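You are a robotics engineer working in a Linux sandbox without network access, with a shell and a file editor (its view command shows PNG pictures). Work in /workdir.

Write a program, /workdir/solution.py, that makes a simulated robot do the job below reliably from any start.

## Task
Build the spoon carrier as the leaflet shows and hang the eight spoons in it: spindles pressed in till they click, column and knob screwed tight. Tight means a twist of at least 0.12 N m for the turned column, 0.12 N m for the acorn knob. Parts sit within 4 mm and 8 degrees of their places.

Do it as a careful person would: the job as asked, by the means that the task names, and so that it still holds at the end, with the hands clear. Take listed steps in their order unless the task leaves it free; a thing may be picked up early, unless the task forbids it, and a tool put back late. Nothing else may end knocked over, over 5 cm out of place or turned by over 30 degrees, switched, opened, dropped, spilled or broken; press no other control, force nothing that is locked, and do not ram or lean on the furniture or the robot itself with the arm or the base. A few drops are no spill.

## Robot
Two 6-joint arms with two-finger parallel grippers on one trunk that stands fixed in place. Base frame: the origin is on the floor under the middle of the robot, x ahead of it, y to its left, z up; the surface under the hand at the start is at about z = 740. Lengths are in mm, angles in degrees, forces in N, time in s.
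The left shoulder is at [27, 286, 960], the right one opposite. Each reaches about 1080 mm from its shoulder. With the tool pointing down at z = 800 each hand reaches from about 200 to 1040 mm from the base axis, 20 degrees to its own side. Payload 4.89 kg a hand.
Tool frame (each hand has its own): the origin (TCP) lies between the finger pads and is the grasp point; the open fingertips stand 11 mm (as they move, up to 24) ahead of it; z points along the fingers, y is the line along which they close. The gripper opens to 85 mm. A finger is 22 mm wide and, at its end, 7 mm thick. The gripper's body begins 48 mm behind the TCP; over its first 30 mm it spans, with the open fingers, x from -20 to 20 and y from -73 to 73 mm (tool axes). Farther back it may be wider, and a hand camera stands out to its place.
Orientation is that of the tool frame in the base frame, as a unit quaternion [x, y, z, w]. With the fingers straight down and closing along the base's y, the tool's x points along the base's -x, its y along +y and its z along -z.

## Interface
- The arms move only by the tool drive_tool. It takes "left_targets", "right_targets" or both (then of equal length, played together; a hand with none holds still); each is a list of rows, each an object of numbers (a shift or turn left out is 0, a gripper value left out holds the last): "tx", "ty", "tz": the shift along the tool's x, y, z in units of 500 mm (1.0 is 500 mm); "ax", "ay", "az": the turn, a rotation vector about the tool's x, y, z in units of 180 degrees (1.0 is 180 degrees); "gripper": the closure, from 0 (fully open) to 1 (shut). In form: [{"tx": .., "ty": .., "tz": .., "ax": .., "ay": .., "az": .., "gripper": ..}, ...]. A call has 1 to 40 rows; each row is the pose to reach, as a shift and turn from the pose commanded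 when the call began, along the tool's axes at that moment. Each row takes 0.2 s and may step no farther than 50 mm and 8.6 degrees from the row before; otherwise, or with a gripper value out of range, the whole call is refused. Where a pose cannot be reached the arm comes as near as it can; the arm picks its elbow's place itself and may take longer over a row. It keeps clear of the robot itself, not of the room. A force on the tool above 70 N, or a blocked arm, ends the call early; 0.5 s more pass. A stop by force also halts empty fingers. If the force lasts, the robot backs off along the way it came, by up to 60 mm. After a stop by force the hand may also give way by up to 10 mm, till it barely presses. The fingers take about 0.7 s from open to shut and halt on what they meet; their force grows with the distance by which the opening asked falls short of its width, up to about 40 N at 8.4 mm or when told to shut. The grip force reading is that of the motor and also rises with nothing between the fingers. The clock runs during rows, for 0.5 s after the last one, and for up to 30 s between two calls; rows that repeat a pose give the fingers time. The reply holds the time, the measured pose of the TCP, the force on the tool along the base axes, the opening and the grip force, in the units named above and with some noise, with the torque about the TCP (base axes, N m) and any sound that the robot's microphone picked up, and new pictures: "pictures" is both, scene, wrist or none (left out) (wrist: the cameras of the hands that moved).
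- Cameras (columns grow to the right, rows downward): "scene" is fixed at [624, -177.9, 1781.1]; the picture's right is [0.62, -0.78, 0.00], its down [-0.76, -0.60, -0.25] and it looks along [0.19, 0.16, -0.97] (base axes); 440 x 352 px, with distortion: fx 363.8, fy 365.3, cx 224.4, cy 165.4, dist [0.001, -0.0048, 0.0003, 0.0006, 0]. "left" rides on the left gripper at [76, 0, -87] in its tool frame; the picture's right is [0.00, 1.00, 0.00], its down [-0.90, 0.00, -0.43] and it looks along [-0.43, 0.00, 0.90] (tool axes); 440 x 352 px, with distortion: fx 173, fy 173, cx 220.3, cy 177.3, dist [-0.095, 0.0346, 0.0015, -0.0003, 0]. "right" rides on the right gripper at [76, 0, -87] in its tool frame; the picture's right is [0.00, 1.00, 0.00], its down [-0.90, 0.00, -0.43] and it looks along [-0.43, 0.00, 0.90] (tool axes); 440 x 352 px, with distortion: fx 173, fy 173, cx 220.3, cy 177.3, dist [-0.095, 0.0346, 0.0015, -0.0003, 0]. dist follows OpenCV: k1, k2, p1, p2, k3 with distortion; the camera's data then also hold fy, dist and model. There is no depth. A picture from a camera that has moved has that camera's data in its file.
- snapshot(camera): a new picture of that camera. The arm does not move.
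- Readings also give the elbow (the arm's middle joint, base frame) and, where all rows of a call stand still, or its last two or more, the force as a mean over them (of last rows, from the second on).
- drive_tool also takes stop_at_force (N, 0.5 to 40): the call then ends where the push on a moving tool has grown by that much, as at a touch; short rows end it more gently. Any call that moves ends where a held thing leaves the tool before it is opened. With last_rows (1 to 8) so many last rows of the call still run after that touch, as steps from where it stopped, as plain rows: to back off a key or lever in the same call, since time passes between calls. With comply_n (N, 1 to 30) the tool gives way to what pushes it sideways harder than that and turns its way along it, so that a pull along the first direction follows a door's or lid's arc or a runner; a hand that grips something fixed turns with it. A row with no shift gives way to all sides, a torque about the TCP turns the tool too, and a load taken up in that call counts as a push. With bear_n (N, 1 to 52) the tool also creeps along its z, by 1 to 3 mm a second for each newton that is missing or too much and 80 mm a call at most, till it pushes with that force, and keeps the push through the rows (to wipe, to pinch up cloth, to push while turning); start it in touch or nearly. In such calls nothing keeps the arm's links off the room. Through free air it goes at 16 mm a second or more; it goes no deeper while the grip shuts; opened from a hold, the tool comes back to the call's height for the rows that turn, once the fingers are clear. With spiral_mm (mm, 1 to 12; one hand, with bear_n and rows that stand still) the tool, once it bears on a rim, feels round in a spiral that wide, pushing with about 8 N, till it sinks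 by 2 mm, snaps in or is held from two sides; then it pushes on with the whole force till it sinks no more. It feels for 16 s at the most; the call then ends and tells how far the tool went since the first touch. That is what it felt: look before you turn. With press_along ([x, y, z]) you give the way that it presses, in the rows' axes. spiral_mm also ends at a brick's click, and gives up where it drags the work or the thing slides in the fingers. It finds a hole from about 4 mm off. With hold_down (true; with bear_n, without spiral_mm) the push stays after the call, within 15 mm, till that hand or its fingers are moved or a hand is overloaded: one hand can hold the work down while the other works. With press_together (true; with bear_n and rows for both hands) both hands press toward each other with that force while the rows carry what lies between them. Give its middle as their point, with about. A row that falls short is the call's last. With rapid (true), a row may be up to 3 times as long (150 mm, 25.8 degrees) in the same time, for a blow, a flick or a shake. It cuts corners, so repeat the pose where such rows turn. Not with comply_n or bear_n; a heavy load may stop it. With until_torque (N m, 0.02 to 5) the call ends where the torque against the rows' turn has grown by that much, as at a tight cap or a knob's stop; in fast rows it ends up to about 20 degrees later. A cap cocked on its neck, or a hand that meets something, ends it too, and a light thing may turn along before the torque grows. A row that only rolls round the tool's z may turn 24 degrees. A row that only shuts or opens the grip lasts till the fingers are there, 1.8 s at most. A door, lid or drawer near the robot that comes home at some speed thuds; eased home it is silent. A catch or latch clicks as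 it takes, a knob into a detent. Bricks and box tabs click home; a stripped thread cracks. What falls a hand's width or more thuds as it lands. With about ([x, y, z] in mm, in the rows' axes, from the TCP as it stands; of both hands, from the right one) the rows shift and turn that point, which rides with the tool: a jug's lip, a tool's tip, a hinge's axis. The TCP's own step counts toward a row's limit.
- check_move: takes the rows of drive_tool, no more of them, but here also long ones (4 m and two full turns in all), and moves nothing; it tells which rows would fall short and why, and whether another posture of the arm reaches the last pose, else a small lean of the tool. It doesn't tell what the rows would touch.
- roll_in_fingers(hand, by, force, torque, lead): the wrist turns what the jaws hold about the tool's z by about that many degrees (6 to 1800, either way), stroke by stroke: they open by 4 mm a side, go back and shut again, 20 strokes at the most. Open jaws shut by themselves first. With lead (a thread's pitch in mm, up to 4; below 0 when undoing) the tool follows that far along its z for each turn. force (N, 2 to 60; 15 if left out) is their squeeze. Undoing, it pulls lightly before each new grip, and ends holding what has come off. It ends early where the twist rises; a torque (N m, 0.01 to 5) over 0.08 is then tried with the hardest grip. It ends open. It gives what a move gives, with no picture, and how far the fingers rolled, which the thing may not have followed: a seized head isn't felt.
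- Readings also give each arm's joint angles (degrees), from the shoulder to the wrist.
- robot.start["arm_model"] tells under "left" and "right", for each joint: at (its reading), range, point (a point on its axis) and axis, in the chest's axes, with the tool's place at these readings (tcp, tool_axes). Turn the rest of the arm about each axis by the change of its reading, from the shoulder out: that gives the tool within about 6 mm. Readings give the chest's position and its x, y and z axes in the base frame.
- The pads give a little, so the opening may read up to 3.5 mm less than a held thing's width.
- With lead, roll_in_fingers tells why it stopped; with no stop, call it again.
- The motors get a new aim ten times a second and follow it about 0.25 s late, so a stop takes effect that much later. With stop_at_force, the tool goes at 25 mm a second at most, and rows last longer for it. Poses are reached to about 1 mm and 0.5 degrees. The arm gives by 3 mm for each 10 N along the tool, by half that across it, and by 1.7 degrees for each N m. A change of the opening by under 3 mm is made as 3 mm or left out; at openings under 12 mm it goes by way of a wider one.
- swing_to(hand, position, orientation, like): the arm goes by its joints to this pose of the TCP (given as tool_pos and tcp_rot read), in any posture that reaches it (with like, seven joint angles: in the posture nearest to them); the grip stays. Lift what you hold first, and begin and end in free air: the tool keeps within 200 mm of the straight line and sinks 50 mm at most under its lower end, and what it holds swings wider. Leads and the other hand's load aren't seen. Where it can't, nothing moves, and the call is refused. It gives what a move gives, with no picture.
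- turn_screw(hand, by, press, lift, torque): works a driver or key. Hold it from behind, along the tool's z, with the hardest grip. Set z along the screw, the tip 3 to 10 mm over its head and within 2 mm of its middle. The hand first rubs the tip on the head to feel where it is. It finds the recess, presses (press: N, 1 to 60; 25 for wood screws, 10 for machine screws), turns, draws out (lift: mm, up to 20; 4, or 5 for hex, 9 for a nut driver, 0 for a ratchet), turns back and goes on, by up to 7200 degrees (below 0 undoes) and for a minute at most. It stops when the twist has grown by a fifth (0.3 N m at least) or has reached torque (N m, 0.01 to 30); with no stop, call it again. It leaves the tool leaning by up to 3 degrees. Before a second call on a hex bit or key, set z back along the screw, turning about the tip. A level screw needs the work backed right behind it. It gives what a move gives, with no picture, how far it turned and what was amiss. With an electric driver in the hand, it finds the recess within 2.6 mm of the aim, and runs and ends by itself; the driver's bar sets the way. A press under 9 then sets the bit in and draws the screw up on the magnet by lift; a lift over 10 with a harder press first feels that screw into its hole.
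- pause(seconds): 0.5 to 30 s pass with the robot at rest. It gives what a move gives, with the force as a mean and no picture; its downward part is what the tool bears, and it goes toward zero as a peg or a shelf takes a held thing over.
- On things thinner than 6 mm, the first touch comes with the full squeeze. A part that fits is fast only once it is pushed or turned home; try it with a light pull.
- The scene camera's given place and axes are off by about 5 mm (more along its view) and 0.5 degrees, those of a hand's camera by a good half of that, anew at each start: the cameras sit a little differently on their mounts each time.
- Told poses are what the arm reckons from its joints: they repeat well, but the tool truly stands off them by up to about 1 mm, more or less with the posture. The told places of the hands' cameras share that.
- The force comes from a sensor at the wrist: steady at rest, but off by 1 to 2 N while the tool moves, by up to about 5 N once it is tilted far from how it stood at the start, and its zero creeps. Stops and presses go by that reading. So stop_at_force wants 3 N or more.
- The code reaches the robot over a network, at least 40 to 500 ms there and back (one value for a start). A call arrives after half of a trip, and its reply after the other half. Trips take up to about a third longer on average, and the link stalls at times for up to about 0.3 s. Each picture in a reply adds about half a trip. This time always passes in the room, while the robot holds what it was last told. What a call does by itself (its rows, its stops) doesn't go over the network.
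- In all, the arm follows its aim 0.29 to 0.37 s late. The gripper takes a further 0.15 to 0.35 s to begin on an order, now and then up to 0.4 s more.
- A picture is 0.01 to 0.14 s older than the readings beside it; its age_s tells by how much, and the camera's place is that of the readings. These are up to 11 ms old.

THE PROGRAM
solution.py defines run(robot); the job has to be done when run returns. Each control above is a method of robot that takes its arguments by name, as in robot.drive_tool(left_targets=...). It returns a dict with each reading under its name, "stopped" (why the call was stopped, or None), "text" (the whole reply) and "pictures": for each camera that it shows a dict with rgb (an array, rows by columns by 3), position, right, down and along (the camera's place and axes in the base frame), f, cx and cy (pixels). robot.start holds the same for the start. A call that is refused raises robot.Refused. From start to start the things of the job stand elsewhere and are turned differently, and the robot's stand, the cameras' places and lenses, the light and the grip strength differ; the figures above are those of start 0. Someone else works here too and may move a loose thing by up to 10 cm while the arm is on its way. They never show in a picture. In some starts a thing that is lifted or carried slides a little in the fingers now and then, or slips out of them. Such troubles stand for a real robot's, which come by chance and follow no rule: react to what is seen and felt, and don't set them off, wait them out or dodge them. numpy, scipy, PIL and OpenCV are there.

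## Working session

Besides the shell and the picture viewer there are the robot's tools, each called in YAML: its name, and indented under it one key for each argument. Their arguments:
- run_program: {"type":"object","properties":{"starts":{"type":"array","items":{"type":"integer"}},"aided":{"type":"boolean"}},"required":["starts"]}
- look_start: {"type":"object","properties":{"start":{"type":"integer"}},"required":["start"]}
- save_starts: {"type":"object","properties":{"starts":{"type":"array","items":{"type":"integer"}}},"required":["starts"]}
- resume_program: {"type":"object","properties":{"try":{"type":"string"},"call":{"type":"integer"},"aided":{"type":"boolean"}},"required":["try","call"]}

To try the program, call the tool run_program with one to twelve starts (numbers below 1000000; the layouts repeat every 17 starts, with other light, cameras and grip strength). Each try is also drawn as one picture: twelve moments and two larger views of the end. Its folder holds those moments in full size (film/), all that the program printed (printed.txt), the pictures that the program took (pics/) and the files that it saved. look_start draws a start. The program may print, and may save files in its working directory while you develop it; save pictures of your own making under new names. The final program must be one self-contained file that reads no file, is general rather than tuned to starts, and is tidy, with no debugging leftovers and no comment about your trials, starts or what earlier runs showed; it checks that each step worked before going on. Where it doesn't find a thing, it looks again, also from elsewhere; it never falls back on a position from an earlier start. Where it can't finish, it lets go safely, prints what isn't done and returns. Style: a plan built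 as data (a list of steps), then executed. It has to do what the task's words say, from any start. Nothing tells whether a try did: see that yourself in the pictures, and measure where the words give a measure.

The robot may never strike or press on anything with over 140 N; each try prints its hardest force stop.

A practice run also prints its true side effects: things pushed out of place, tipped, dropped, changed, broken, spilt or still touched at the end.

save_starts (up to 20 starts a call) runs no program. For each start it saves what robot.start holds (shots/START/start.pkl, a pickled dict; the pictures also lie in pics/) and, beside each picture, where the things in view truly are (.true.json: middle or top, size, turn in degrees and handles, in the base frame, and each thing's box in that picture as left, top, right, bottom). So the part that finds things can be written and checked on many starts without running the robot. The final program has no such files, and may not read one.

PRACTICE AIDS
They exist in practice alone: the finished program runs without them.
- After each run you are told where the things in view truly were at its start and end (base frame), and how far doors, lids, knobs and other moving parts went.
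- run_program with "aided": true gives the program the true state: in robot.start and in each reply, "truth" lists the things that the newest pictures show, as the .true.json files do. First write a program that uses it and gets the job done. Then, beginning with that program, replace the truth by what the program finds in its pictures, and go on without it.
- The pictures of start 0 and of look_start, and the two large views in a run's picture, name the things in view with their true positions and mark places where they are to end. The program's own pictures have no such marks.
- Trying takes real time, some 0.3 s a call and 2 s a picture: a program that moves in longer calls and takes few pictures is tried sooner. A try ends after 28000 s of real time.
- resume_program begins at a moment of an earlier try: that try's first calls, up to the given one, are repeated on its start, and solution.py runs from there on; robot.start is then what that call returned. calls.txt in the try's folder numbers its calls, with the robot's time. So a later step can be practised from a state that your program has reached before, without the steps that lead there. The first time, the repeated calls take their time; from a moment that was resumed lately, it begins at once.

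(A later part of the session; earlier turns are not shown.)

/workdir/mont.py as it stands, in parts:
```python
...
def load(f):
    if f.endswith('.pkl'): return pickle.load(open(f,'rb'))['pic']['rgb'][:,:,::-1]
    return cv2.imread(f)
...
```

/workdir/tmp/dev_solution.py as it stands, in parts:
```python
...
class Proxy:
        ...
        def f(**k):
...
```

```bash
cd /workdir; cat src/f_plan.py
```

```text
# ---------------------------------------------------------------- planning

BACK_OFF = 45.0
REGRASP = 3.0

# From strict to lenient: the room to keep, the number of detours to try, and a load's distance from the table's edge.
ROUTE_TERMS = ((24, 0, 140), (24, 160, 140), (14, 240, 110), (14, 240, 40), (6, 500, 15), (4, 700, -200))


class World:
    """What is known of the table: its things, its front edge and where the carrier is to stand."""

    def __init__(self):
        self.things, self.front, self.site = [], None, None
        self.bumped = False

    def all(self, kind):
        return [thing for thing in self.things if thing.kind is kind]

    def one(self, kind):
        return self.all(kind)[0]

    def mounted(self, kind):
        return [thing for thing in self.all(kind) if thing.holder is self.one(ASSEMBLY[kind][0])]

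    def carrier(self):
        """The part by which the carrier is best seen from above."""
        return self.one(SLOTTED if self.mounted(SLOTTED) else FOOT)

    def update(self, thing, T):
        """Takes over a measured pose; the foot follows the wheel that stands over it."""
        if thing.holder is not None:
            thing.holder.put(pose((at(T) - at(thing.pose)) * (1, 1, 0)) @ thing.holder.pose)
        if upright(T) and upright(thing.pose):
            period = thing.kind.period or 1
            T = T @ turn(Z, period * round(bearing((inverse(T) @ thing.pose)[:3, 0]) / period))
        thing.put(T, thing.holder, thing.lost)

    def drop(self, part):
        """Takes a part that slipped to lie straight below; a big one may have stayed on what stands there."""
        level = TABLE
        if part.kind in (*DISCS, COLUMN):
            points = np.concatenate([apply(other.pose, other.kind.points) for other in self.without(part)])
            level = points[norm((points - part.middle)[:, :2]) < part.kind.size, 2].max(initial=TABLE)
        fall = max(apply(part.pose, part.kind.points)[:, 2].min() - level, 0)
        part.put(shift(Z, -fall) @ part.pose, lost=True)

    def bump(self, place):
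        """After an arm met something unforeseen: doubts the big things that stand near."""
        self.bumped = bool(self.things)
        for thing in self.things:
            if thing.kind in (RACK, BLOCK, FOOT) and thing.holder is None and norm(thing.middle - place) < 350:
                thing.lost = True

    def seats(self, table, kind):
        """The empty seats for a kind of part, out of ASSEMBLY or SUPPLY."""
        holder, places, *lengths = table[kind]
        taken = [at(part.local) for part in self.all(kind) if part.holder is self.one(holder)]
        return [Seat(self.one(holder), local, *lengths) for local in places
                if all(norm(place - at(local)) > 12 for place in taken)]

    def without(self, *things):
        return [thing for thing in self.things if thing not in things]

    def inland(self, points):
        """How far each point lies behind the table's front edge."""
        return (points - at(self.front)) @ self.front[:3, 0]

    def room(self, tools, links, gap, but=(), load=None, far=30.0):
        """For each tool pose: the room between arm and things, and that over the table."""
        spheres = hand_spheres(gap)
        if load is not None:
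            points = apply(load.local, load.kind.points)
            spheres, but = np.r_[spheres, np.c_[points, np.full(len(points), 2)]], (*but, load)
        centres = np.concatenate([apply(tools, spheres[:, :3]), links], -2)
        radii = np.r_[spheres[:, 3], np.full(links.shape[-2], LINK_RADIUS)]
        room = distance(self.without(*but), centres, radii + far) - radii
        return room.min(-1), (centres[..., 2] - radii).min(-1) - TABLE

    def price(self, hand, tools, gap, but=(), load=None, wanted=10.0):
        """The cost of each series of tool poses; endless where one is out of reach or touches something."""
        stand = posture(hand, tools)
        cost = np.full(len(tools), np.inf)
        able = stand.possible.all(1) & (np.ptp(stand.roll, axis=1) < 90)
        if able.any():
            room, height = (a.min(1) for a in self.room(tools[able], stand.links[able], gap, but, load, wanted))
            ease = stand.strain[able].max(1) + np.abs(stand.roll[able, 0]) / 300
            cost[able] = np.where((room > 0.8) & (height > 0.3), ease + 5 * (1 - room / wanted) ** 2, np.inf)
        return cost

    def route(self, hand, start, goal, gap, load=None):
        """Rows of tool poses that lead from start to goal through free air, with a load kept over the table."""
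        ends = np.array([start, goal])
        stand = posture(hand, ends)
        if not stand.possible[1]:
            raise Trouble("a pose is out of reach")
        at_ends = np.minimum(*self.room(ends, stand.links, gap, load=load))
        for margin, count, inland in ROUTE_TERMS:
            ways = [detour(hand, start, goal) for _ in range(count)] or [ends]
            for way in sorted(ways, key=lambda way: travelled(way).sum()):
                if not posture(hand, way[1:]).possible.all():
                    continue
                if load is not None and self.inland(at(way)).min() < min(*self.inland(at(ends)), inland):
                    continue
                legs = [between(hand, a, b, 7, 2.4) for a, b in zip(way, way[1:])]
                poses = np.concatenate([[start], *legs])
                gone = np.r_[0, travelled(poses).cumsum()]
                stand = posture(hand, poses)
                if not stand.possible[gone > 20].all() or np.abs(np.diff(stand.roll)).max() > 30:
                    continue
                room = np.minimum(*self.room(poses, stand.links, gap, load=load))
                need = np.minimum(at_ends[0] + 0.15 * gone, at_ends[1] + 0.15 * (gone[-1] - gone))
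                if (room > np.minimum(need - 1.5, margin)).all():
                    return thin(poses, room, np.cumsum([len(leg) for leg in legs]))
        raise Trouble("no free way was found")


def travelled(poses):
    """The length of each step between poses, a degree counting as 2 mm."""
    steps = inverse(poses[:-1]) @ poses[1:]
    return np.hypot(norm(at(steps)), 2 * norm(rotation_vector(steps)))


def detour(hand, start, goal):
    """A random way over one or two waypoints that lie higher or nearer to the robot."""
    shares = RANDOM.uniform(0, 1, 1) if RANDOM.random() < 0.3 else (RANDOM.uniform(-0.3, 0.4, 2) + (0, 0.9)).clip(0, 1)
    turned = np.sort(np.where(RANDOM.random(len(shares)) < 0.6, shares, RANDOM.random(len(shares))))
    points, top = between(hand, start, goal, shares=turned), RANDOM.uniform(800, 1130)
    for point, share in zip(points, shares):
        place = at(start) + share * (at(goal) - at(start))
        home = unit((shoulder(hand) - place) * (1, 1, 0))
        pull, stray, lean = RANDOM.random(3) < (0.4, 0.3, 0.3)
        place += pull * RANDOM.uniform(0, 160) * home + stray * RANDOM.normal(0, 70, 3)
        place[2] = max(place[2], top + RANDOM.normal(0, 20))
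        point[:] = pose(place, (turn(np.cross(Z, home), lean * RANDOM.uniform(0, 30)) @ point)[:3, :3])
    return np.array([start, *points, goal])


def thin(poses, room, stops):
    """Picks rows out of a fine path: shorter ones where there is little room, and a rest at each corner."""
    steps = inverse(poses[:-1]) @ poses[1:]
    shares = np.maximum(norm(at(steps)) / 43, norm(rotation_vector(steps)) / 7.6) / np.clip(room[1:] / 28, 0.35, 1)
    rows, filled = [], 0
    for i, share in enumerate(shares):
        if filled + share > 1 and filled:
            rows, filled = rows + [poses[i]], 0
        filled += share
        if i + 1 in stops:
            rows, filled = rows + [poses[i + 1]] * 2, 0
    return np.array(rows)


@dataclass
class Move:
    """One part brought to one seat: take and give are its turns about its own axis at the two ends."""
    hand: str
    part: Thing
    grasp: Grasp
    take: np.ndarray
    seat: Seat
    give: np.ndarray


def seat_of(part):
    """The place that a part is in now, as a seat."""
    in_hole = part.kind in SUPPLY and abs(part.pose[2, 2]) > 0.5
    return Seat(part.holder, part.local, *SUPPLY[part.kind][2:] if in_hole else ())


def handling(world, kind, seats, but, grasps=None, hands=HANDS):
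    """Costs and best turns, by hand, grasp and seat, of taking a part from a seat or setting it there."""
    grasps = grasps or kind.grasps
    parts = (np.array([seat.pose for seat in seats])[:, None] @ kind.turns).reshape(-1, 1, 4, 4)
    rises = np.repeat([seat.rise for seat in seats], len(kind.turns))
    exacting = np.repeat([seat.in_carrier for seat in seats], len(kind.turns))
    costs = np.full((len(hands), len(grasps), len(parts)), np.inf)
    for (i, hand), (j, hold) in itertools.product(enumerate(hands), enumerate(grasps)):
        tools = parts @ hold.pose
        able = np.flatnonzero((slant(-tools[:, 0, :3, 2]) < 95) & (np.abs(tools[:, 0, 2, 1]) < 0.6)
                              & (hold.firm | ~exacting))
        for gap in (hold.opening, hold.width):
            if len(able):
                poses = (tools[able] @ shift(Z, np.linspace(0, -BACK_OFF, 4)) if gap == hold.opening
                         else shift(Z, np.outer(rises[able], (0, 0.3, 0.65, 1))) @ tools[able])
                cost = world.price(hand, poses, gap, but)
                costs[i, j, able] = cost if gap == hold.opening else np.maximum(cost, costs[i, j, able])
                able = able[np.isfinite(cost)]
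        costs[i, j] += hold.cost / 2
    costs = costs.reshape(len(hands), len(grasps), len(seats), len(kind.turns))
    return costs.min(-1), costs.argmin(-1)


def free_spots(world, part, rest, count=30):
    """Seats on the bare table, near the carrier, for a part that rests in a given way."""
    x, y, yaw = grid(np.arange(670, 900, 25), np.arange(-500, 501, 25), [0] if upright(rest) else EIGHTHS)
    places = pose(np.stack([x, y, np.full(len(x), TABLE)], -1)) @ turn(Z, yaw) @ rest
    points = apply(places, part.kind.points)
    room = distance(world.without(part), points, 80).min(1)
    room = np.minimum(room, norm((points - world.site)[..., :2]).min(1) - 105)
    inland = world.inland(points).min(1)
    free = (room > 22) & (inland > 40)
    cost = (50 - room).clip(0) / 10 + (160 - inland).clip(0) / 50 + norm(at(places) - world.site) / 150
    cost += RANDOM.uniform(0, 2, len(cost))
    return [Seat(None, places[i]) for i in np.argsort(cost) if free[i]][:count]


def resting_places(world, part):
    """Seats where a part can wait: empty ones in the holder that it came in, and spots of the table."""
    seats = world.seats(SUPPLY, part.kind) if part.kind in SUPPLY else []
    if part.kind is SPOON:
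        sink = 40 * (part.pose[2, 0] > 0.5)  # One that lies on its face is held by the handle and goes in half way.
        seats = [Seat(seat.holder, shift(Z, sink) @ seat.local @ turn(Z, angle), seat.rise - sink, seat.depth - sink,
                      seat.play, sink) for seat in seats for angle in (0, 180)]
    rests = [rest for rest in part.kind.rests if at(rest)[2] < 20]
    return seats + [seat for rest in rests for seat in free_spots(world, part, rest)]


def overhangs(world, part, seat):
    """Whether a spoon from the rack would be carried round to the side of the carrier that faces the table's edge."""
    if part.kind is not SPOON or part.holder is None or not seat.in_carrier:
        return False
    return world.inland(at(seat.pose)) < world.inland(at(seat.holder.pose)) + 12


def plan_move(world, parts, seats, hand_in_use):
    """The next move that brings one of the parts to one of the seats, by way of resting places if need be."""
    kind, hands = parts[0].kind, list(HANDS)
    if not seats:
        raise Trouble(f"there is no free place for the {kind.name}")
    takes, take_turns = (np.concatenate(a, -1) for a in zip(*[handling(world, kind, [seat_of(p)], [p]) for p in parts]))
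    takes += np.not_equal(hands, hand_in_use)[:, None, None]
    takes += [[5 * part.failed_grasps.count(hold) for part in parts] for hold in kind.grasps]
    gives, give_turns = handling(world, kind, seats, parts if len(parts) == 1 else ())
    gives[..., [overhangs(world, parts[0], seat) for seat in seats]] = np.inf
    costs = takes[..., None] + gives[..., None, :]
    pairs = costs.min((0, 1))

    def remoteness(pair):
        hand = hands[costs[:, :, pair[0], pair[1]].min(1).argmin()]
        return norm(at(seats[pair[1]].pose) - shoulder(hand))

    matched = [pair for pair in zip(*linear_sum_assignment(pairs.clip(0, 30) ** 2)) if pairs[pair] < np.inf]
    p, s = max(matched, key=remoteness) if matched else (takes.min((0, 1)).argmin(), 0)
    direct = costs[..., p, s]
    rests = resting_places(world, parts[p]) if direct.min() > 12 else []
    if rests:
        waits, wait_turns = handling(world, kind, rests, [parts[p]])
        finish = gives.min(-1, keepdims=True)
        for _ in range(3):
            onward = (waits + finish).min((0, 1)) + REGRASP
            finish = np.minimum(finish, (waits + onward).min(-1, keepdims=True))
        indirect = takes[..., p, None] + waits + onward
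        if indirect.min() < direct.min():
            h, g, r = np.unravel_index(indirect.argmin(), indirect.shape)
            return Move(hands[h], parts[p], kind.grasps[g], kind.turns[take_turns[h, g, p]],
                        rests[r], kind.turns[wait_turns[h, g, r]])
    if not matched:
        return None
    h, g = np.unravel_index(direct.argmin(), direct.shape)
    return Move(hands[h], parts[p], kind.grasps[g], kind.turns[take_turns[h, g, p]],
                seats[s], kind.turns[give_turns[h, g, s]])


def plan_turn(world, parts, seats, hand_in_use):
    """An angle by which to turn the carrier so that a hand gets one of the parts to as many seats as can be."""
    foot, options = world.one(FOOT), []
    before = foot.local
    try:
        for angle in (-135, -112, -90, -68, -45, 45, 90, 135):
            foot.local = before @ turn(Z, angle)
            allowed = [seat for seat in seats if not overhangs(world, parts[0], seat)]
            gives = handling(world, parts[0].kind, allowed, parts, hands=[hand_in_use])[0] if allowed else [[np.inf]]
            options.append((-np.sum(np.min(gives, (0, 1)) < 8), angle))
        for _, angle in sorted(options):
            foot.local = before @ turn(Z, angle)
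            if plan_move(world, parts, seats, hand_in_use):
                return angle
    finally:
        foot.local = before


def plan_drag(world, part):
    """A hand, its pose with the shut fingertips on a lying part, and a pull that brings the part into the open.

    The more often the part has been dragged, the more the choice is left to chance.
    """
    others, points, chance = world.without(part), apply(part.pose, part.kind.points), min(part.drags, 4)
    aside, length = grid(np.arange(0, 360, 22.5), (40, 80, 140))
    pulls = length[:, None] * turn(Z, bearing(part.pose[:3, 2]) + aside)[:, :3, 0]
    swept = points + pulls[:, None, None] * np.linspace(0, 1, 11)[:, None, None]
    caught = (distance(others, swept + 2 * Z, 1) == 0).mean(-1)
    ends = swept[:, -1]
    openness = np.min([distance(others, ends + height * Z, 110).mean(1) for height in (50, 105)], 0)
    takes = handling(world, part.kind, [Seat(None, T) for T in pose(pulls) @ part.pose], [part])[0].min((0, 1))
    merit = openness / 12 - takes.clip(0, 20) / 2 - (length + ends[..., 0].max(1).clip(900)) / 50
    rolls_away = np.abs(np.sin(np.radians(aside))) * (not part.kind.period)
    merit += RANDOM.uniform(0, 1 + chance, len(pulls)) - 8 * rolls_away
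    merit -= 30 * (caught.max(1) - caught[:, 0]) + (60 - world.inland(ends).min(1)).clip(0) / 3
    share, around, lean, roll = grid((0.15, 0.5, 0.8), np.arange(0, 360, 22.5), (0, 22, 42, 58), (0, 90, 180, 270))
    spots = apply(part.pose, np.outer(share * part.kind.length, Z))
    spots[:, 2] = [points[norm((points - spot)[:, :2]) < 14, 2].max(initial=spot[2]) for spot in spots]
    spots[:, :2] += RANDOM.uniform(-chance, chance, 2)
    edge = np.outer(np.where(roll % 180, 7, 11) * (lean > 0), X) + fingertip(0) * Z
    tools = pose(spots) @ turn(Z, around) @ turn(Y, lean) @ DOWN @ pose(edge * (1, 1, -1)) @ turn(Z, roll)
    options = []
    for hand in HANDS:
        cost = world.price(hand, tools[:, None] @ shift(Z, np.linspace(0, -BACK_OFF, 4)), 0, [part])
        cost += lean / 30 + np.abs(share - 0.5) * 2 + RANDOM.uniform(0, chance, len(cost))
        for i in np.argsort(cost)[:min(40, np.isfinite(cost).sum())]:
            ways = pose(pulls[:, None] * np.linspace(0.2, 1, 5)[:, None]) @ tools[i]
            total = cost[i] + world.price(hand, ways, 0, [part]) / 2 - merit
            options.append((total.min(), hand, tools[i], pulls[total.argmin()]))
    if not any(np.isfinite(option[0]) for option in options):
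        raise Trouble(f"no hand gets at the {part.kind.name}")
    return min(options, key=lambda option: option[0])[1:]


def in_the_way(world, places):
    """For each loose part: whether it lies too near to a carrier at each of the places."""
    needed = {COLUMN: 80, SLOTTED: 72, SMALL: 78, KNOB: 112}
    outlines = {part: apply(part.pose, part.kind.points) for part in world.things if part.kind in needed}
    return {part: norm((points - places[..., None, :])[..., :2]).min(-1) < needed[part.kind]
            for part, points in outlines.items()}


def choose_site(world):
    """A place for the carrier that both hands reach, clear of the holders and of as many parts as can be."""
    foot = world.one(FOOT)
    places = np.r_[[at(foot.pose)], corners(np.arange(660, 830, 8), np.arange(-240, 241, 8), [TABLE])]
    reach = np.max([norm((places - shoulder(hand))[:, :2]) for hand in HANDS], 0)
    cost = ((reach - 770).clip(0) / 32) ** 2 + 1.0 * (np.arange(len(places)) > 0)
    cost += ((88 - world.inland(places)).clip(0) / 8) ** 2
    for kind, wanted in ((RACK, 165), (BLOCK, 150), (LEAFLET, 220)):
        cost += ((wanted - distance(world.all(kind), places + 5 * Z, wanted)) / 25) ** 2
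    return places[(cost + 1.5 * sum(in_the_way(world, places).values())).argmin()]


def viewpoint(world, hand, now, thing, earlier=(), load=None):
    """A tool pose from which the hand's camera sees a thing well, and from another side than before."""
    target = thing.middle
    near = 150 + 0.55 * min(thing.kind.size, 130)
    around, lean, heading, far = grid(EIGHTHS, (6, 18, 30, 42), EIGHTHS, (near, near + 45, near + 100))
    rays = pose(target) @ turn(Z, around) @ turn(Y, lean) @ turn(Z, heading - around) @ DOWN @ shift(Z, -far)
    tools = rays @ turn(Y, 9) @ pose(-CAMERA)
    gaps = (85, 45, 0) if load is None else (30,)
    cost = np.max([world.price(hand, tools[:, None], gap, load=load, wanted=28) for gap in gaps], 0)
    cost += lean / 20 + (far - near) / 60
    sight = target + (at(rays) - target)[:, None] * np.linspace(0.05, 0.7, 14)[:, None]
    others = [other for other in world.without(load) if other.root is not thing.root]
    cost += 5 * (1 - distance(others, sight, 25).min(1) / 25)
    for view in earlier:
        cost += 0.2 * (30 - np.degrees(np.arccos((rays[:, :3, 2] @ unit(target - view.eye)).clip(-1, 1)))).clip(0)
    cost += norm(at(tools) - at(now)) / 400 + norm(rotation_vector(inverse(now) @ tools)) / 100
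    if not np.isfinite(cost.min()):
        raise Trouble(f"the {hand} hand can't get a look at the {thing.kind.name}")
    return tools[cost.argmin()]
```

```bash
cd /workdir; cat mk.sh build.sh dev.py; cat src/a_base.py; sed -n 140,200p runs/068_start212/calls.txt
```

```text
# usage: [DROPS="{...}"] [SHARE=0.6] [SKIP="(..)"] sh mk.sh [LAST] [RESUME]
cd /workdir; sh build.sh; cat sol.py dev.py > solution.py
echo "LAST = ${1:-99}" >> solution.py
echo "DROPS = ${DROPS:-None}; DROP_SHARE = ${SHARE:-1}; SKIP = ${SKIP:-()}; CAP = ${CAP:-99999}; HOOKS = dict(${HOOKS:-}); LATE = ${LATE:-0}" >> solution.py
if [ -n "$2" ]; then echo "RESUME = '$2'" >> solution.py; else echo "RESUME = None" >> solution.py; fi
python -c "import ast;ast.parse(open('solution.py').read())"
cd /workdir; cat src/[a-z]_*.py > sol.py


# ================================================================ DEVELOPMENT WRAPPER
import pickle, time, traceback, os, contextlib, io
np.set_printoptions(precision=1, suppress=True, linewidth=200)
LOGF = None
STATE = dict(n=0, truth=None, clock=0)
TRUE_NAME = {"foot": "round foot", "column": "turned column", "knob": "acorn knob", "slotted wheel": "slotted wheel",
             "small wheel": "small wheel", "spindle": "turned spindle", "spoon": "boxwood spoon"}
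KINDS = {k.name: k for k in (LEAFLET, RACK, BLOCK, SLOTTED, SMALL, FOOT, COLUMN, KNOB, SPINDLE, SPOON)}


def log(*a):
    LOGF.write(" ".join(str(x) for x in a) + "\n"); LOGF.flush()


class Capped(Exception): pass


class Proxy:
    def __init__(s, robot):
        s.r, s.start, s.Refused = robot, robot.start, robot.Refused

    def __getattr__(s, name):
        def f(**k):
            STATE["n"] += 1
            try:
                rep = getattr(s.r, name)(**k)
            except s.r.Refused as e:
                log(" ", STATE["n"], name, "REFUSED", e); raise
            h = k.get("hand") or k.get("camera") or ("left" if "left_targets" in k else "right")
            if rep.get("truth") is not None: STATE["truth"] = rep["truth"]
            opt = {a: b for a, b in k.items() if "targets" not in a and a not in ("hand", "camera")}
            rows = k.get(h + "_targets")
            if name != "snapshot":
                q = Rotation.from_quat(rep[h + "_tcp_rot"]).as_matrix()
                log(" ", STATE["n"], f"{rep['clock']:.0f}s", h[0], name[:5], len(rows) if rows else "", opt or "", np.array(rep[h + "_tool_pos"]),
                    f"lean{slant(-q[:, 2]):.0f}", "F", np.array(rep[h + "_wrist_force"]), f"Tz{rep[h + '_ft_torque'][2]:.2f}", "gap", rep[h + "_finger_gap"],
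                    *(["STOP", rep["stopped"]] if rep["stopped"] else []), *(["HEARD", rep["heard"]] if rep.get("heard") else []),
                    *(["rolled", rep.get("fingers rolled")] if name == "roll_in_fingers" else []))
                STATE["clock"] = rep["clock"]
                if rep["clock"] > CAP: raise Capped()
                extra = [l for l in rep["text"].split("\n") if l.split(":")[0] not in rep and "joints allow" not in l and l != rep["stopped"] and not l.startswith("stopped")]
                extra += [f"{a}={b}" for a, b in rep.items() if not a.startswith(("left_", "right_", "chest")) and a not in ("text", "pictures", "clock", "stopped", "truth", "heard", "fingers rolled", "strokes") and "joints allow" not in a and not a.startswith("stopped in")]
                if extra: log("     TEXT", extra)
            return rep
        return f


def dump_world(world):
    ix = lambda h: None if h is None else world.things.index(h) if isinstance(h, Thing) else h.name
    return dict(things=[(t.kind.name, t.local.copy(), ix(t.holder), t.lost, False, t.pose.copy()) for t in world.things],
                front=world.front, site=world.site)


def error(thing):
    tr = STATE["truth"]
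    if not tr: return ""
    tr = tr["things"] if isinstance(tr, dict) else tr
    if thing.kind in (BLOCK, RACK):
        kids = [t for t in CELL.world.things if t.holder is thing]
        return "kid " + error(kids[0]) if kids else ""
    c = [t for t in tr if t["name"] == TRUE_NAME.get(thing.kind.name)]
    if not c: return "(no truth)"
    t = min(c, key=lambda t: norm(thing.middle - t["centre"]))
    out = f"err {thing.middle - t['centre']} tilt {slant(thing.pose[:3, 2]):.0f}/{t['tilt']}"
    if thing.kind is SPOON: out += f" yaw {bearing(thing.pose[:3, 0]):.0f},{bearing(thing.pose[:3, 2]):.0f}/{t['yaw']} xz {thing.pose[2, 0]:.1f}"
    if thing.kind.period == 45: out += f" dyaw {wrap(bearing(thing.pose[:3, 0]) - t['yaw'], 45):.1f}"
    return out


def instrument():
    g = globals()
    _look, _fit = Arm.look, fit
    scores = []

    def look(arm):
        v = _look(arm)
        pickle.dump(dict(pic={k: x for k, x in v.picture.items() if k != "rgb"}, png=cv2.imencode(".png", v.picture["rgb"])[1], hand=arm.name, tool=v.tool, gap=arm.gap, trim=arm.trim,
                         colour=arm.table_colour, truth=STATE["truth"], world=dump_world(arm.world)), open(f"v{STATE['n']:04d}.pkl", "wb"))
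        log(" ", STATE["n"], "look")
        return v
    Arm.look = look

    def fit2(*a, **k):
        r = _fit(*a, **k); scores.append(round(r[1], 2)); return r
    g["fit"] = fit2

    def traced(name, thing_of, show_scores=True):
        f = g[name]

        def w(*a, **k):
            th = thing_of(*a); before = th.pose.copy(); scores.clear()
            try:
                return f(*a, **k)
            finally:
                d = inverse(before) @ th.pose
                log(name.upper(), th.kind.name, scores if show_scores else max(scores or [0]), "moved", th.middle - at(before @ th.kind.middle),
                    f"{norm(rotation_vector(d)):.1f}deg", error(th))
        g[name] = w
    traced("confirm", lambda w, t, *a: t)
    traced("find", lambda c, t, *a: t, False)
    _locate = locate

    def locate2(w, th, *a):
        r = _locate(w, th, *a); log("  locate", th.kind.name, at(r[1] @ th.kind.middle), f"tilt {slant(r[1][:3, 2]):.0f} {r[0]:.2f}", "seat" if r[2] else "")
        if th.kind is SPOON and th.holder is None: log("    facing", "down" if r[1][2, 0] > .5 else "up" if r[1][2, 0] < -.5 else "side")
        pass; return r
    g["locate"] = locate2
    _pick = pick

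    def pick2(arm, m):
        log("PICK", m.part.kind.name, arm.name, "grasp", [x is m.grasp for x in m.part.kind.grasps].index(True), m.part.middle, "->", at(m.seat.pose), m.seat.holder and m.seat.holder.kind.name)
        return _pick(arm, m)
    g["pick"] = pick2
    _settle = settle

    def settle2(arm, tool, seat):
        r = _settle(arm, tool, seat); log("SETTLE", r, at(arm.pose) - at(tool)); return r
    g["settle"] = settle2
    _drag = drag

    def drag2(cell, part):
        before = part.middle; log("DRAG", part.kind.name, before); _drag(cell, part); log("DRAGGED to", part.middle)
    g["drag"] = drag2
    _twist = twist

    def twist2(*a):
        r = _twist(*a); log("TWIST", r); return r
    g["twist"] = twist2
    _init = Trouble.__init__

    def init(s, *a):
        _init(s, *a); log("TROUBLE", *a, "<", " ".join(f.name for f in traceback.extract_stack()[-8:-1] if f.name not in ("w", "f")))
    Trouble.__init__ = init


def dropper(cell, seed):
    """practice only: opens the fingers at a random moment of chosen carries, to exercise the recovery"""
    rng = np.random.default_rng(seed)
    plan = {k: set(rng.choice(8 if k in ("spindle", "spoon") else 1, n, replace=False).tolist()) if n >= 1 else set(np.flatnonzero(rng.random(2) < (n, n / 2)).tolist()) for k, n in DROPS.items()} if rng.random() < DROP_SHARE else {}
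    log("DROPPLAN", plan)
    g = globals(); _pick, _call, _mount = pick, Arm.call, mount
    count, fuse = {}, [None]

    def pick3(arm, m):
        k = m.part.kind.name; n = count.get(k, 0)
        fresh = m.part.holder is not None or m.part.kind not in SUPPLY
        count[k] = n + fresh
        fuse[0] = rng.uniform(0.4, 4.2) if fresh and n in plan.get(k, ()) else None
        if LATE:
            fuse[0] = None; count[k] = n + (fresh and m.seat.in_carrier)
            armed[0] = fresh and m.seat.in_carrier and n in plan.get(k, ())
        return _pick(arm, m)
    armed = [False]; _settle3 = settle

    def settle3(arm, tool, seat):
        if not armed[0]: return _settle3(arm, tool, seat)
        armed[0] = False; part, gap = arm.held, arm.gap
        up = rng.uniform(0.35, 1) * (seat.depth + 22)
        arm.line(shift(Z, max(up, seat.depth + 11)) @ tool, 18)
        if up < seat.depth + 11: arm.lower(max(seat.depth + 4 - up, 0))
        local = part.local; part.put(part.pose); arm.grip(gap + 10); arm.grip(0)
        log("DEVDROP", part.kind.name, "above", (at(arm.pose) - at(tool))[2].round(), "gap then", arm.gap)
        part.local, part.holder = local, arm
        arm.world.drop(part); arm.release(gap + 8)
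        raise Trouble(f"the {part.kind.name} slipped out of the fingers")
    g["settle"] = settle3

    def call3(arm, control, **o):
        key = arm.name + "_targets"
        if fuse[0] is not None and arm.held is not None and key in o and "gripper" not in o[key][0] and "bear_n" not in o:
            rows = o[key]
            if len(rows) * 0.2 + 1.0 > fuse[0]:
                i = int(fuse[0] / 0.2); fuse[0] = None
                rows = (rows + rows[-1:] * 9)[:i + 4]
                rows = [dict(r, gripper=1 - (arm.gap + 10) / 85) if n >= i else r for n, r in enumerate(rows)]
                part = arm.held; local = part.local; part.put(part.pose)
                _call(arm, control, **{key: rows})
                part.local, part.holder = local, arm
                log("DEVDROP", arm.held.kind.name, arm.held.middle)
                return arm.drive([arm.pose], 0)
            fuse[0] -= len(rows) * 0.2 + 1.0
        return _call(arm, control, **o)

    def mount3(cell, kind, count=1):
        return _mount(cell, kind, count - (8 - len(cell.world.all(kind)) if kind in SUPPLY else 0))
    g["pick"], Arm.call, g["mount"] = pick3, call3, mount3
    for st in PLAN:
        if st.action is _mount: st.action = mount3


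def run(robot):
    global LOGF, CELL
    LOGF = open("log.txt", "w")
    instrument()
    CELL = cell = Cell(Proxy(robot))
    first = 0
    if DROPS: globals()["ATTEMPTS"] = 6
    if DROPS: dropper(cell, int(robot.start["left_tool_pos"][0] * 10 + robot.start["right_tool_pos"][0] * 1000))
    if RESUME:
        s = pickle.load(open(RESUME, "rb")); first = s["step"]; STATE["n"] = s["n"]
        w = cell.world; w.front, w.site = s["world"]["front"], s["world"]["site"]
        w.things = [Thing(KINDS[t[0]], t[1], None, t[3], t[2] is not None and s["world"]["things"][t[2]][0] == "slotted wheel") for t in s["world"]["things"]]
        for th, t in zip(w.things, s["world"]["things"]):
            th.holder = None if t[2] is None else cell.arms[t[2]] if isinstance(t[2], str) else w.things[t[2]]
        for h, (trim, col) in s["cams"].items(): cell.arms[h].trim, cell.arms[h].table_colour = trim, col
        cell.arm = cell.arms[s["arm"]]
    for index, step in enumerate(PLAN):
        if index < first or index in SKIP: continue
        if index > LAST:
            try:
                globals()["CAP"] = 99999; find(cell, cell.world.carrier())
                tr = STATE["truth"]; tr = tr["things"] if isinstance(tr, dict) else tr
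                print("spindles z/tilt", *[f"{t['centre'][2]:.0f}/{t['tilt']}" for t in tr if t["name"] == "turned spindle"])
                cell.use(None)
            except Trouble: pass
            print("stopped before", step.name); return
        log("STEP", index, step.name, "call", STATE["n"], f"cpu {time.process_time():.0f}")
        pickle.dump(dict(step=index, n=STATE["n"], world=dump_world(cell.world), arm=cell.arm.name,
                         cams={h: (a.trim, a.table_colour) for h, a in cell.arms.items()}), open(f"s{index:02d}.pkl", "wb"))
        if index in HOOKS:
            try: log("HOOK", HOOKS[index]); exec(HOOKS[index], globals(), dict(cell=cell, w=cell.world))
            except Capped: print("hook ended"); return
            except Trouble: pass
        try:
            with contextlib.redirect_stdout(io.StringIO()): ok = attempt(cell, step)
        except Capped:
            log("CAPPED"); print("capped in", step.name); return
        except Exception:
            log(traceback.format_exc()); print("CRASH", traceback.format_exc()[-400:]); return
        strays = [t for t in cell.world.things if t.kind in SUPPLY and t.holder is None]
        if not ok and DROPS and strays and cell.arm.held is None:
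            log("GIVEN UP ON", strays[0].kind.name); print("gave up a", strays[0].kind.name); cell.world.things.remove(strays[0]); continue
        if not ok:
            let_go(cell); print("NOT DONE", step.name); log("NOT DONE"); return
    if DROPS:
        try:
            for hand, heading in (("left", 50), ("right", -50)):
                arm = cell.use(hand)
                arm.travel(pose(at(cell.world.one(FOOT).pose) + 90 * Z) @ turn(Z, -heading) @ turn(Y, -62) @ DOWN @ shift(Z, -260) @ turn(Z, 0) @ pose(-CAMERA * (1, 1, 0)), 85); arm.look()
            cell.use(None)
        except (Trouble, Capped): pass
    log("DONE"); print("DONE", STATE["clock"])


def roll_test(cell, count):
    """practice only: lays spindles down, rolls them against the leaflet and fetches them back"""
    w = cell.world; rng = np.random.default_rng(3)
    for i in range(count):
        try:
            recover(cell); part = [p for p in w.all(SPINDLE) if p.holder is not None][0]
            leaf = w.one(LEAFLET).pose; yaw = bearing(leaf[:3, 0]); ahead = turn(Z, yaw)[:3, 0]
            seats = []
            for side in rng.permutation(np.arange(-190, 191, 20)):
                for back in (90, 120, 150):
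                    T = pose(at(leaf) + side * leaf[:3, 1] - back * ahead) @ turn(Z, yaw + 90) @ SPINDLE.rests[0]
                    way = np.concatenate([apply(pose(k * ahead) @ T, SPINDLE.points) for k in np.arange(-40, back - 30, 10)])
                    if distance(w.without(part), way, 30).min() > 20: seats.append(Seat(None, T))
            side = 1
            seats = sorted(seats, key=lambda s: -side * at(s.pose)[1] + rng.uniform(0, 250))[:8]
            carry(cell, [part], seats); find(cell, part)
            for _ in range(4):
                gap = float((at(leaf) - part.middle) @ ahead)
                if gap < 14: break
                push = min(gap - 7, 75) + 12
                head, lean, roll = grid((-50, -30, -15, 0, 15, 30, 50), (35, 45, 55), (0, 90, 180, 270))
                tools = pose(part.middle * (1, 1, 0) + 744 * Z - 22 * ahead) @ turn(Z, yaw + head) @ turn(Y, -lean) @ DOWN @ shift(Z, -fingertip(0) - 9) @ turn(Z, roll)
                costs = np.array([w.price(h, np.stack([tools, tools @ shift(Z, -45), pose(push * ahead) @ tools, pose(push * ahead) @ tools @ shift(Z, -45)], 1), 0, [part, w.one(LEAFLET)]) + np.abs(head) / 10 for h in HANDS])
                if not np.isfinite(costs.min()): log("NOPUSH"); break
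                h, k = np.unravel_index(costs.argmin(), costs.shape); arm, tool = cell.use(list(HANDS)[h]), tools[k]
                arm.travel(tool @ shift(Z, -45), 0); arm.line(tool); arm.feel(pose(np.linspace(0, push, 20)[:, None] * ahead) @ tool, 6); arm.back_off()
                part.local = pose((push - 12) * ahead) @ part.local; part.lost = True
                find(cell, part)
            log("ROLLED to", part.middle, "gap to leaflet", round(float((at(leaf) - part.middle) @ ahead)), "n", STATE["n"])
            t0 = STATE["clock"]
            for k in range(3):
                try:
                    recover(cell); carry(cell, [part], w.seats(SUPPLY, SPINDLE) if 0 else free_spots(w, part, SPINDLE.rests[0], 10)); break
                except MISHAPS: pass
            log("FETCHED", part.middle, "drags", part.drags, "time", round(STATE["clock"] - t0)); print("fetched", part.middle, "drags", part.drags)
        except MISHAPS as e:
            log("TESTFAIL", e)
"""Builds the spoon carrier from its leaflet and hangs the eight spoons in it.

Lengths are in mm, angles in degrees, forces in N. A pose is a 4 x 4 matrix, and
the geometry functions take stacks of poses as well. Each part has its origin at
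the middle of its lower end and its z along its axis.
"""
import copy
import itertools
from dataclasses import dataclass, field, replace

import cv2
import numpy as np
from scipy.ndimage import map_coordinates
from scipy.optimize import least_squares, linear_sum_assignment
from scipy.spatial import cKDTree
from scipy.spatial.transform import Rotation

TABLE = 740.0
HANDS = {"left": 1.0, "right": -1.0}
X, Y, Z = np.eye(3)
RANDOM = np.random.default_rng(0)


class Trouble(Exception):
    """An attempt went wrong; the step may be tried again."""


# A picture that shows too little can also end an attempt in a numerical error.
MISHAPS = (Trouble, ValueError, IndexError, cv2.error)


# ---------------------------------------------------------------- poses

def norm(v):
    return np.linalg.norm(v, axis=-1)


def unit(v):
    return v / np.maximum(norm(v), 1e-9)[..., None]


def dot(a, b):
    return (a * b).sum(-1)


def pose(place=(0, 0, 0), axes=np.eye(3)):
    place, axes = np.asarray(place, float), np.asarray(axes, float)
    out = np.zeros(np.broadcast_shapes(place.shape[:-1], axes.shape[:-2]) + (4, 4))
    out[..., :3, :3], out[..., :3, 3], out[..., 3, 3] = axes, place, 1
    return out


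def spin(vector):
    """The pose turned by a rotation vector."""
    vector = np.asarray(vector, float)
    axes = Rotation.from_rotvec(np.radians(vector).reshape(-1, 3)).as_matrix()
    return pose(axes=axes.reshape(vector.shape[:-1] + (3, 3)))


def turn(axis, angle):
    return spin(np.multiply.outer(angle, axis))


def shift(axis, length):
    return pose(np.multiply.outer(length, axis))


def inverse(T):
    axes = np.swapaxes(T[..., :3, :3], -1, -2)
    return pose(-(axes @ T[..., :3, 3:])[..., 0], axes)


def at(T):
    return T[..., :3, 3]


def apply(T, points):
    return points @ np.swapaxes(T[..., :3, :3], -1, -2) + T[..., None, :3, 3]


def rotation_vector(T):
    vector = Rotation.from_matrix(T[..., :3, :3].reshape(-1, 3, 3)).as_rotvec(degrees=True)
    return vector.reshape(T.shape[:-2] + (3,))


def bearing(v):
    return np.degrees(np.arctan2(v[..., 1], v[..., 0]))


def slant(v):
    """The angle between a unit vector and the vertical."""
    return np.degrees(np.arccos(np.clip(v[..., 2], -1, 1)))


def wrap(angle, period=360):
    return (angle + period / 2) % period - period / 2


def grid(*ranges):
    """All combinations of the given values, one array for each range."""
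    return [a.ravel() for a in np.meshgrid(*ranges, indexing="ij")]


def ring(radius, height, count=24, start=0.0):
    a = np.radians(start + np.arange(count) * 360 / count)
    return np.stack([radius * np.cos(a), radius * np.sin(a), np.full(count, float(height))], -1)


DOWN = turn(Y, 180)
140 288.0 s snapshot
141 292.9 s drive_tool
142 296.1 s drive_tool
143 296.2 s snapshot
144 299.8 s drive_tool
145 302.6 s drive_tool
146 302.9 s snapshot
147 306.6 s drive_tool
148 306.6 s snapshot
149 309.4 s drive_tool
150 309.4 s snapshot
151 314.4 s drive_tool
152 317.7 s drive_tool
153 317.8 s snapshot
154 320.6 s drive_tool
155 320.6 s snapshot
156 323.8 s drive_tool
157 323.9 s snapshot
158 325.8 s drive_tool
159 325.9 s snapshot
160 329.6 s drive_tool
161 329.7 s snapshot
162 334.0 s drive_tool
163 334.0 s snapshot
164 336.9 s drive_tool
165 336.9 s snapshot
166 342.2 s drive_tool
167 344.7 s drive_tool
168 344.7 s snapshot
169 345.9 s drive_tool
170 348.7 s drive_tool
171 350.0 s drive_tool
172 401.9 s roll_in_fingers
173 452.3 s roll_in_fingers
174 453.6 s drive_tool
175 455.1 s drive_tool
176 460.4 s drive_tool
177 464.0 s drive_tool
178 465.3 s drive_tool
179 465.3 s snapshot
180 466.5 s drive_tool
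181 469.3 s drive_tool
182 471.2 s drive_tool
183 472.1 s drive_tool
184 479.8 s drive_tool
185 480.8 s drive_tool
186 482.1 s drive_tool
187 483.6 s drive_tool
188 488.8 s drive_tool
189 490.0 s drive_tool
190 490.1 s snapshot
191 491.2 s drive_tool
192 494.1 s drive_tool
193 495.6 s drive_tool
194 508.9 s roll_in_fingers
195 510.2 s drive_tool
196 511.7 s drive_tool
197 517.3 s drive_tool
198 519.7 s drive_tool
199 521.0 s drive_tool
200 521.1 s snapshot
```

```bash
cd /workdir/runs/068_start212/pics; for f in 104_right 106_right 108_right 125_right 127_right 131_left 133_left 135_left 138_left 141_left 167_left; do python - <<E
import json
d=json.load(open("$f.json"))
print("$f", {k:(d[k]) for k in d if k in ("position","along","right","age_s")})
E
done; sed -n 95,140p ../calls.txt; cat /workdir/mont.py
```

```text
104_right {'position': [888.8, 21.3, 940.4], 'right': [0.9508, -0.0029, 0.3097], 'along': [0.296, -0.2863, -0.9112], 'age_s': 0.036}
106_right {'position': [944.9, -70.5, 924.8], 'right': [1.0, 0.0003, 0.0018], 'along': [0.0017, 0.2332, -0.9724], 'age_s': 0.042}
108_right {'position': [818.2, 54.5, 862.6], 'right': [0.2587, 0.9659, 0.0015], 'along': [0.7752, -0.2067, -0.597], 'age_s': 0.036}
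125_right {'position': [850.3, -498.6, 919.8], 'right': [-0.0004, 1.0, -0.001], 'along': [0.3859, -0.0007, -0.9225], 'age_s': 0.025}
127_right {'position': [868.5, -580.5, 899.3], 'right': [-0.7046, 0.6142, 0.3554], 'along': [0.1955, 0.6495, -0.7348], 'age_s': 0.033}
131_left {'position': [904.1, 241.7, 929.0], 'right': [0.0006, 1.0, 0.0005], 'along': [0.7238, -0.0, -0.69], 'age_s': 0.032}
133_left {'position': [1004.6, 219.9, 954.9], 'right': [-0.7085, -0.7019, -0.0735], 'along': [-0.2016, 0.3012, -0.932], 'age_s': 0.027}
135_left {'position': [691.5, -35.4, 947.8], 'right': [-0.7092, -0.7011, -0.0743], 'along': [-0.2004, 0.3015, -0.9322], 'age_s': 0.039}
138_left {'position': [756.3, 48.1, 926.1], 'right': [-0.6175, -0.6103, 0.4963], 'along': [-0.5356, -0.1359, -0.8335], 'age_s': 0.035}
141_left {'position': [998.7, 332.8, 916.3], 'right': [0.8834, -0.3926, 0.2558], 'along': [0.1714, -0.2375, -0.9561], 'age_s': 0.023}
167_left {'position': [665.2, 310.2, 1101.0], 'right': [0.0041, 1.0, -0.0028], 'along': [0.3022, -0.004, -0.9532], 'age_s': 0.051}
95 199.7 s drive_tool
96 202.2 s drive_tool
97 203.4 s drive_tool
98 204.9 s drive_tool
99 209.8 s drive_tool
100 211.2 s drive_tool
101 211.3 s snapshot
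102 213.8 s drive_tool
103 213.9 s snapshot
104 218.6 s drive_tool
105 222.8 s drive_tool
106 222.9 s snapshot
107 227.6 s drive_tool
108 227.6 s snapshot
109 233.4 s drive_tool
110 233.5 s snapshot
111 235.4 s drive_tool
112 235.5 s snapshot
113 240.9 s drive_tool
114 245.5 s drive_tool
115 245.6 s snapshot
116 246.7 s drive_tool
117 249.6 s drive_tool
118 251.1 s drive_tool
119 252.6 s drive_tool
120 257.8 s drive_tool
121 259.7 s drive_tool
122 260.8 s drive_tool
123 261.9 s drive_tool
124 264.0 s drive_tool
125 265.8 s drive_tool
126 266.9 s drive_tool
127 268.2 s drive_tool
128 269.4 s drive_tool
129 270.7 s drive_tool
130 271.6 s drive_tool
131 272.6 s drive_tool
132 274.7 s drive_tool
133 276.2 s drive_tool
134 279.7 s drive_tool
135 281.4 s drive_tool
136 281.4 s snapshot
137 285.1 s drive_tool
138 285.2 s snapshot
139 287.9 s drive_tool
140 288.0 s snapshot
import sys,cv2,numpy as np,pickle
def load(f):
    if f.endswith('.pkl'): return pickle.load(open(f,'rb'))['pic']['rgb'][:,:,::-1]
    return cv2.imread(f)
def mont(files,out,cols=2,k=1.7,rot=False):
    ims=[]
    for f in files:
        im=load(f)
        if rot: im=im[::-1,::-1]
        im=cv2.resize(np.ascontiguousarray(im),None,fx=k,fy=k,interpolation=cv2.INTER_CUBIC)
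        cv2.putText(im,f.split('/')[-1],(4,14),0,0.5,(0,255,255),1)
        ims.append(im)
    while len(ims)%cols: ims.append(ims[0]*0)
    cv2.imwrite(out,np.vstack([np.hstack(ims[i:i+cols]) for i in range(0,len(ims),cols)]))
if __name__=='__main__':
    mont(sys.argv[4:],'/workdir/tmp/m.png',int(sys.argv[1]),float(sys.argv[2]),sys.argv[3]=='r')
```

View /workdir/runs/068_start212/film/05_296s.png

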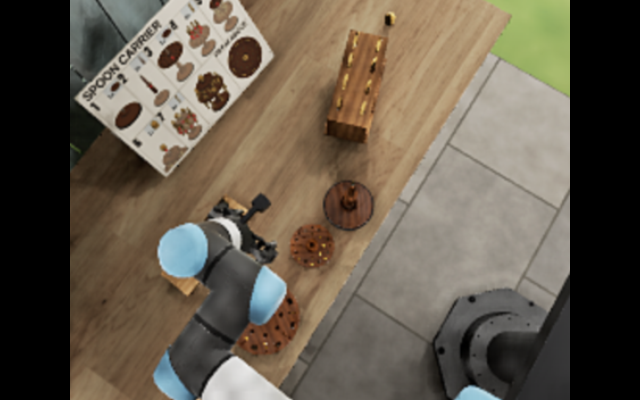

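```bash
cd /workdir; grep snapshot runs/068_start212/calls.txt | awk '{printf "%s ", $1}' | cut -c1-400; echo; ls runs/068_start212/pics | grep png | cut -d_ -f1 | tr '\n' ' ' | cut -c1-400; echo; cat runs/059_start184/printed.txt; grep -l "held up" runs/0[56]*/printed.txt runs/0[56]*/log.txt 2>/dev/null; grep -c "refused" runs/0[56]*/printed.txt | grep -v ":0"; grep -H REFUSED runs/0[56]*/log.txt | head -20; CAP=420 sh mk.sh 3; tail -3 solution.py
```

```text
3 5 7 10 13 15 17 20 22 24 26 29 31 33 35 37 39 41 43 45 54 56 58 60 62 64 66 68 70 83 85 87 101 103 106 108 110 112 115 136 138 140 143 146 148 150 153 155 157 159 161 163 165 168 179 190 200 210 212 214 216 218 239 241 243 249 256 262 272 278 291 297 306 312 326 332 339 345 354 360 371 373 375 377 379 397 399 401 403 406 416 418 420 422 424 426 428 430 432 448 450 453 467 469 471 473 475 487 501

000 000 000 004 006 009 013 017 020 022 026 029 031 034 037 040 042 045 047 050 053 055 058 069 071 074 076 078 081 084 086 089 104 106 108 125 127 131 133 135 138 141 167 169 171 175 178 180 182 186 188 190 192 194 197 199 202 215 227 238 249 251 253 255 257 280 282 284 290 297 304 314 321 334 340 350 356 371 377 384 391 400 406 418 420 422 424 426 445 447 449 451 454 464 467 469 471 473 475 477 

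While trying to screw the column tight onto the foot: the left arm was held up on its way.
While trying to press in spindle 3: the spindle slipped out of the fingers.
The carrier is built and the eight spoons hang in it.
runs/059_start184/printed.txt
runs/068_start212/printed.txt
runs/056_start161/log.txt
runs/056_start5003/log.txt
runs/063_start5140/log.txt
runs/065_start5140/log.txt
runs/066_start5140/log.txt
runs/068_start212/printed.txt:2
runs/056_start5003/log.txt:  74 drive_tool REFUSED row 1 steps farther than a row can; nothing moved
LAST = 3
DROPS = None; DROP_SHARE = 1; SKIP = (); CAP = 420; HOOKS = dict(); LATE = 0
RESUME = None
```

run_program:
  starts: [212,184]
  aided: true

```text
start 212: the program ran to its end; ended at 437 s after 162 calls; force stops 0; side effects: none; picture: runs/069_start212/film.png
truly, at the start (base frame, mm): round foot middle [947.0, 19.0, 766.0], turned -78.0 degrees; slotted wheel middle [717.0, 314.0, 751.0], turned 153.0 degrees; small wheel middle [715.0, 41.0, 751.0], turned 37.0 degrees; boxwood spoon middle [776.0, -198.0, 829.0], turned -71.0 degrees; boxwood spoon middle [794.0, -251.0, 829.0], turned -71.0 degrees; boxwood spoon middle [812.0, -304.0, 829.0], turned -71.0 degrees; boxwood spoon middle [830.0, -357.0, 829.0], turned -71.0 degrees; boxwood spoon middle [829.0, -179.0, 829.0], turned -71.0 degrees; boxwood spoon middle [847.0, -232.0, 829.0], turned -71.0 degrees; boxwood spoon middle [865.0, -285.0, 829.0], turned -71.0 degrees; boxwood spoon middle [883.0, -338.0, 829.0], turned -71.0 degrees; turned column middle [1004.0, 239.0, 755.0], turned -24.0 degrees; acorn knob middle [737.0, -75.0, 753.0], turned -42.0 degrees; turned spindle middle [903.0, 264.0, 781.0], turned -94.0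 degrees; turned spindle middle [901.0, 227.0, 781.0], turned -94.0 degrees; turned spindle middle [899.0, 189.0, 781.0], turned -94.0 degrees
truly, at the end (base frame, mm): round foot middle [698.0, -33.0, 766.0], turned -50.0 degrees; slotted wheel middle [717.0, 314.0, 751.0], turned 153.0 degrees; small wheel middle [695.0, -350.0, 751.0], turned -1.0 degrees; boxwood spoon middle [776.0, -198.0, 829.0], turned -71.0 degrees; boxwood spoon middle [794.0, -251.0, 829.0], turned -71.0 degrees; boxwood spoon middle [812.0, -304.0, 829.0], turned -71.0 degrees; boxwood spoon middle [830.0, -357.0, 829.0], turned -71.0 degrees; boxwood spoon middle [829.0, -179.0, 829.0], turned -71.0 degrees; boxwood spoon middle [847.0, -232.0, 829.0], turned -71.0 degrees; boxwood spoon middle [865.0, -285.0, 829.0], turned -71.0 degrees; boxwood spoon middle [883.0, -338.0, 829.0], turned -71.0 degrees; turned column middle [698.0, -33.0, 865.0], turned 32.0 degrees; acorn knob middle [846.0, -50.0, 759.0], turned 180.0 degrees; turned spindle middle [903.0, 264.0, 781.0], turned -94.0 degrees; turned spindle middle [901.0, 227.0, 781.0], turned -94.0 degrees; turned spindle middle [899.0, 189.0, 781.0], turned -94.0 degrees
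capped in screw the column tight onto the foot

start 184: the program ran to its end; ended at 424 s after 134 calls; force stops 0; side effects: none; picture: runs/069_start184/film.png
truly, at the start (base frame, mm): round foot middle [998.0, -7.0, 766.0], turned -94.0 degrees; slotted wheel middle [721.0, 444.0, 751.0], turned -132.0 degrees; small wheel middle [737.0, 215.0, 751.0], turned -1.0 degrees; boxwood spoon middle [687.0, -101.0, 829.0], turned -57.0 degrees; boxwood spoon middle [717.0, -149.0, 829.0], turned -57.0 degrees; boxwood spoon middle [747.0, -196.0, 829.0], turned -57.0 degrees; boxwood spoon middle [777.0, -243.0, 829.0], turned -57.0 degrees; boxwood spoon middle [734.0, -71.0, 829.0], turned -57.0 degrees; boxwood spoon middle [764.0, -118.0, 829.0], turned -57.0 degrees; boxwood spoon middle [794.0, -166.0, 829.0], turned -57.0 degrees; boxwood spoon middle [824.0, -213.0, 829.0], turned -57.0 degrees; turned column middle [859.0, 143.0, 755.0], turned -155.0 degrees; acorn knob middle [730.0, 101.0, 753.0], turned -153.0 degrees; turned spindle middle [879.0, 341.0, 781.0], turned -89.0 degrees; turned spindle middle [879.0, 303.0, 781.0], turned -89.0 degrees; turned spindle middle [880.0, 265.0, 781.0], turned -89.0 degrees
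truly, at the end (base frame, mm): round foot middle [685.0, 96.0, 766.0], turned 143.0 degrees; slotted wheel middle [721.0, 444.0, 751.0], turned -132.0 degrees; small wheel middle [737.0, 215.0, 751.0], turned -1.0 degrees; boxwood spoon middle [687.0, -101.0, 829.0], turned -57.0 degrees; boxwood spoon middle [717.0, -149.0, 829.0], turned -57.0 degrees; boxwood spoon middle [747.0, -196.0, 829.0], turned -57.0 degrees; boxwood spoon middle [777.0, -243.0, 829.0], turned -57.0 degrees; boxwood spoon middle [734.0, -71.0, 829.0], turned -57.0 degrees; boxwood spoon middle [764.0, -118.0, 829.0], turned -57.0 degrees; boxwood spoon middle [794.0, -166.0, 829.0], turned -57.0 degrees; boxwood spoon middle [824.0, -213.0, 829.0], turned -57.0 degrees; turned column middle [685.0, 96.0, 865.0], turned -142.0 degrees; acorn knob middle [820.0, -399.0, 759.0], turned -78.0 degrees; turned spindle middle [879.0, 341.0, 781.0], turned -89.0 degrees; turned spindle middle [879.0, 303.0, 781.0], turned -89.0 degrees; turned spindle middle [880.0, 265.0, 781.0], turned -89.0 degrees
capped in screw the column tight onto the foot
```

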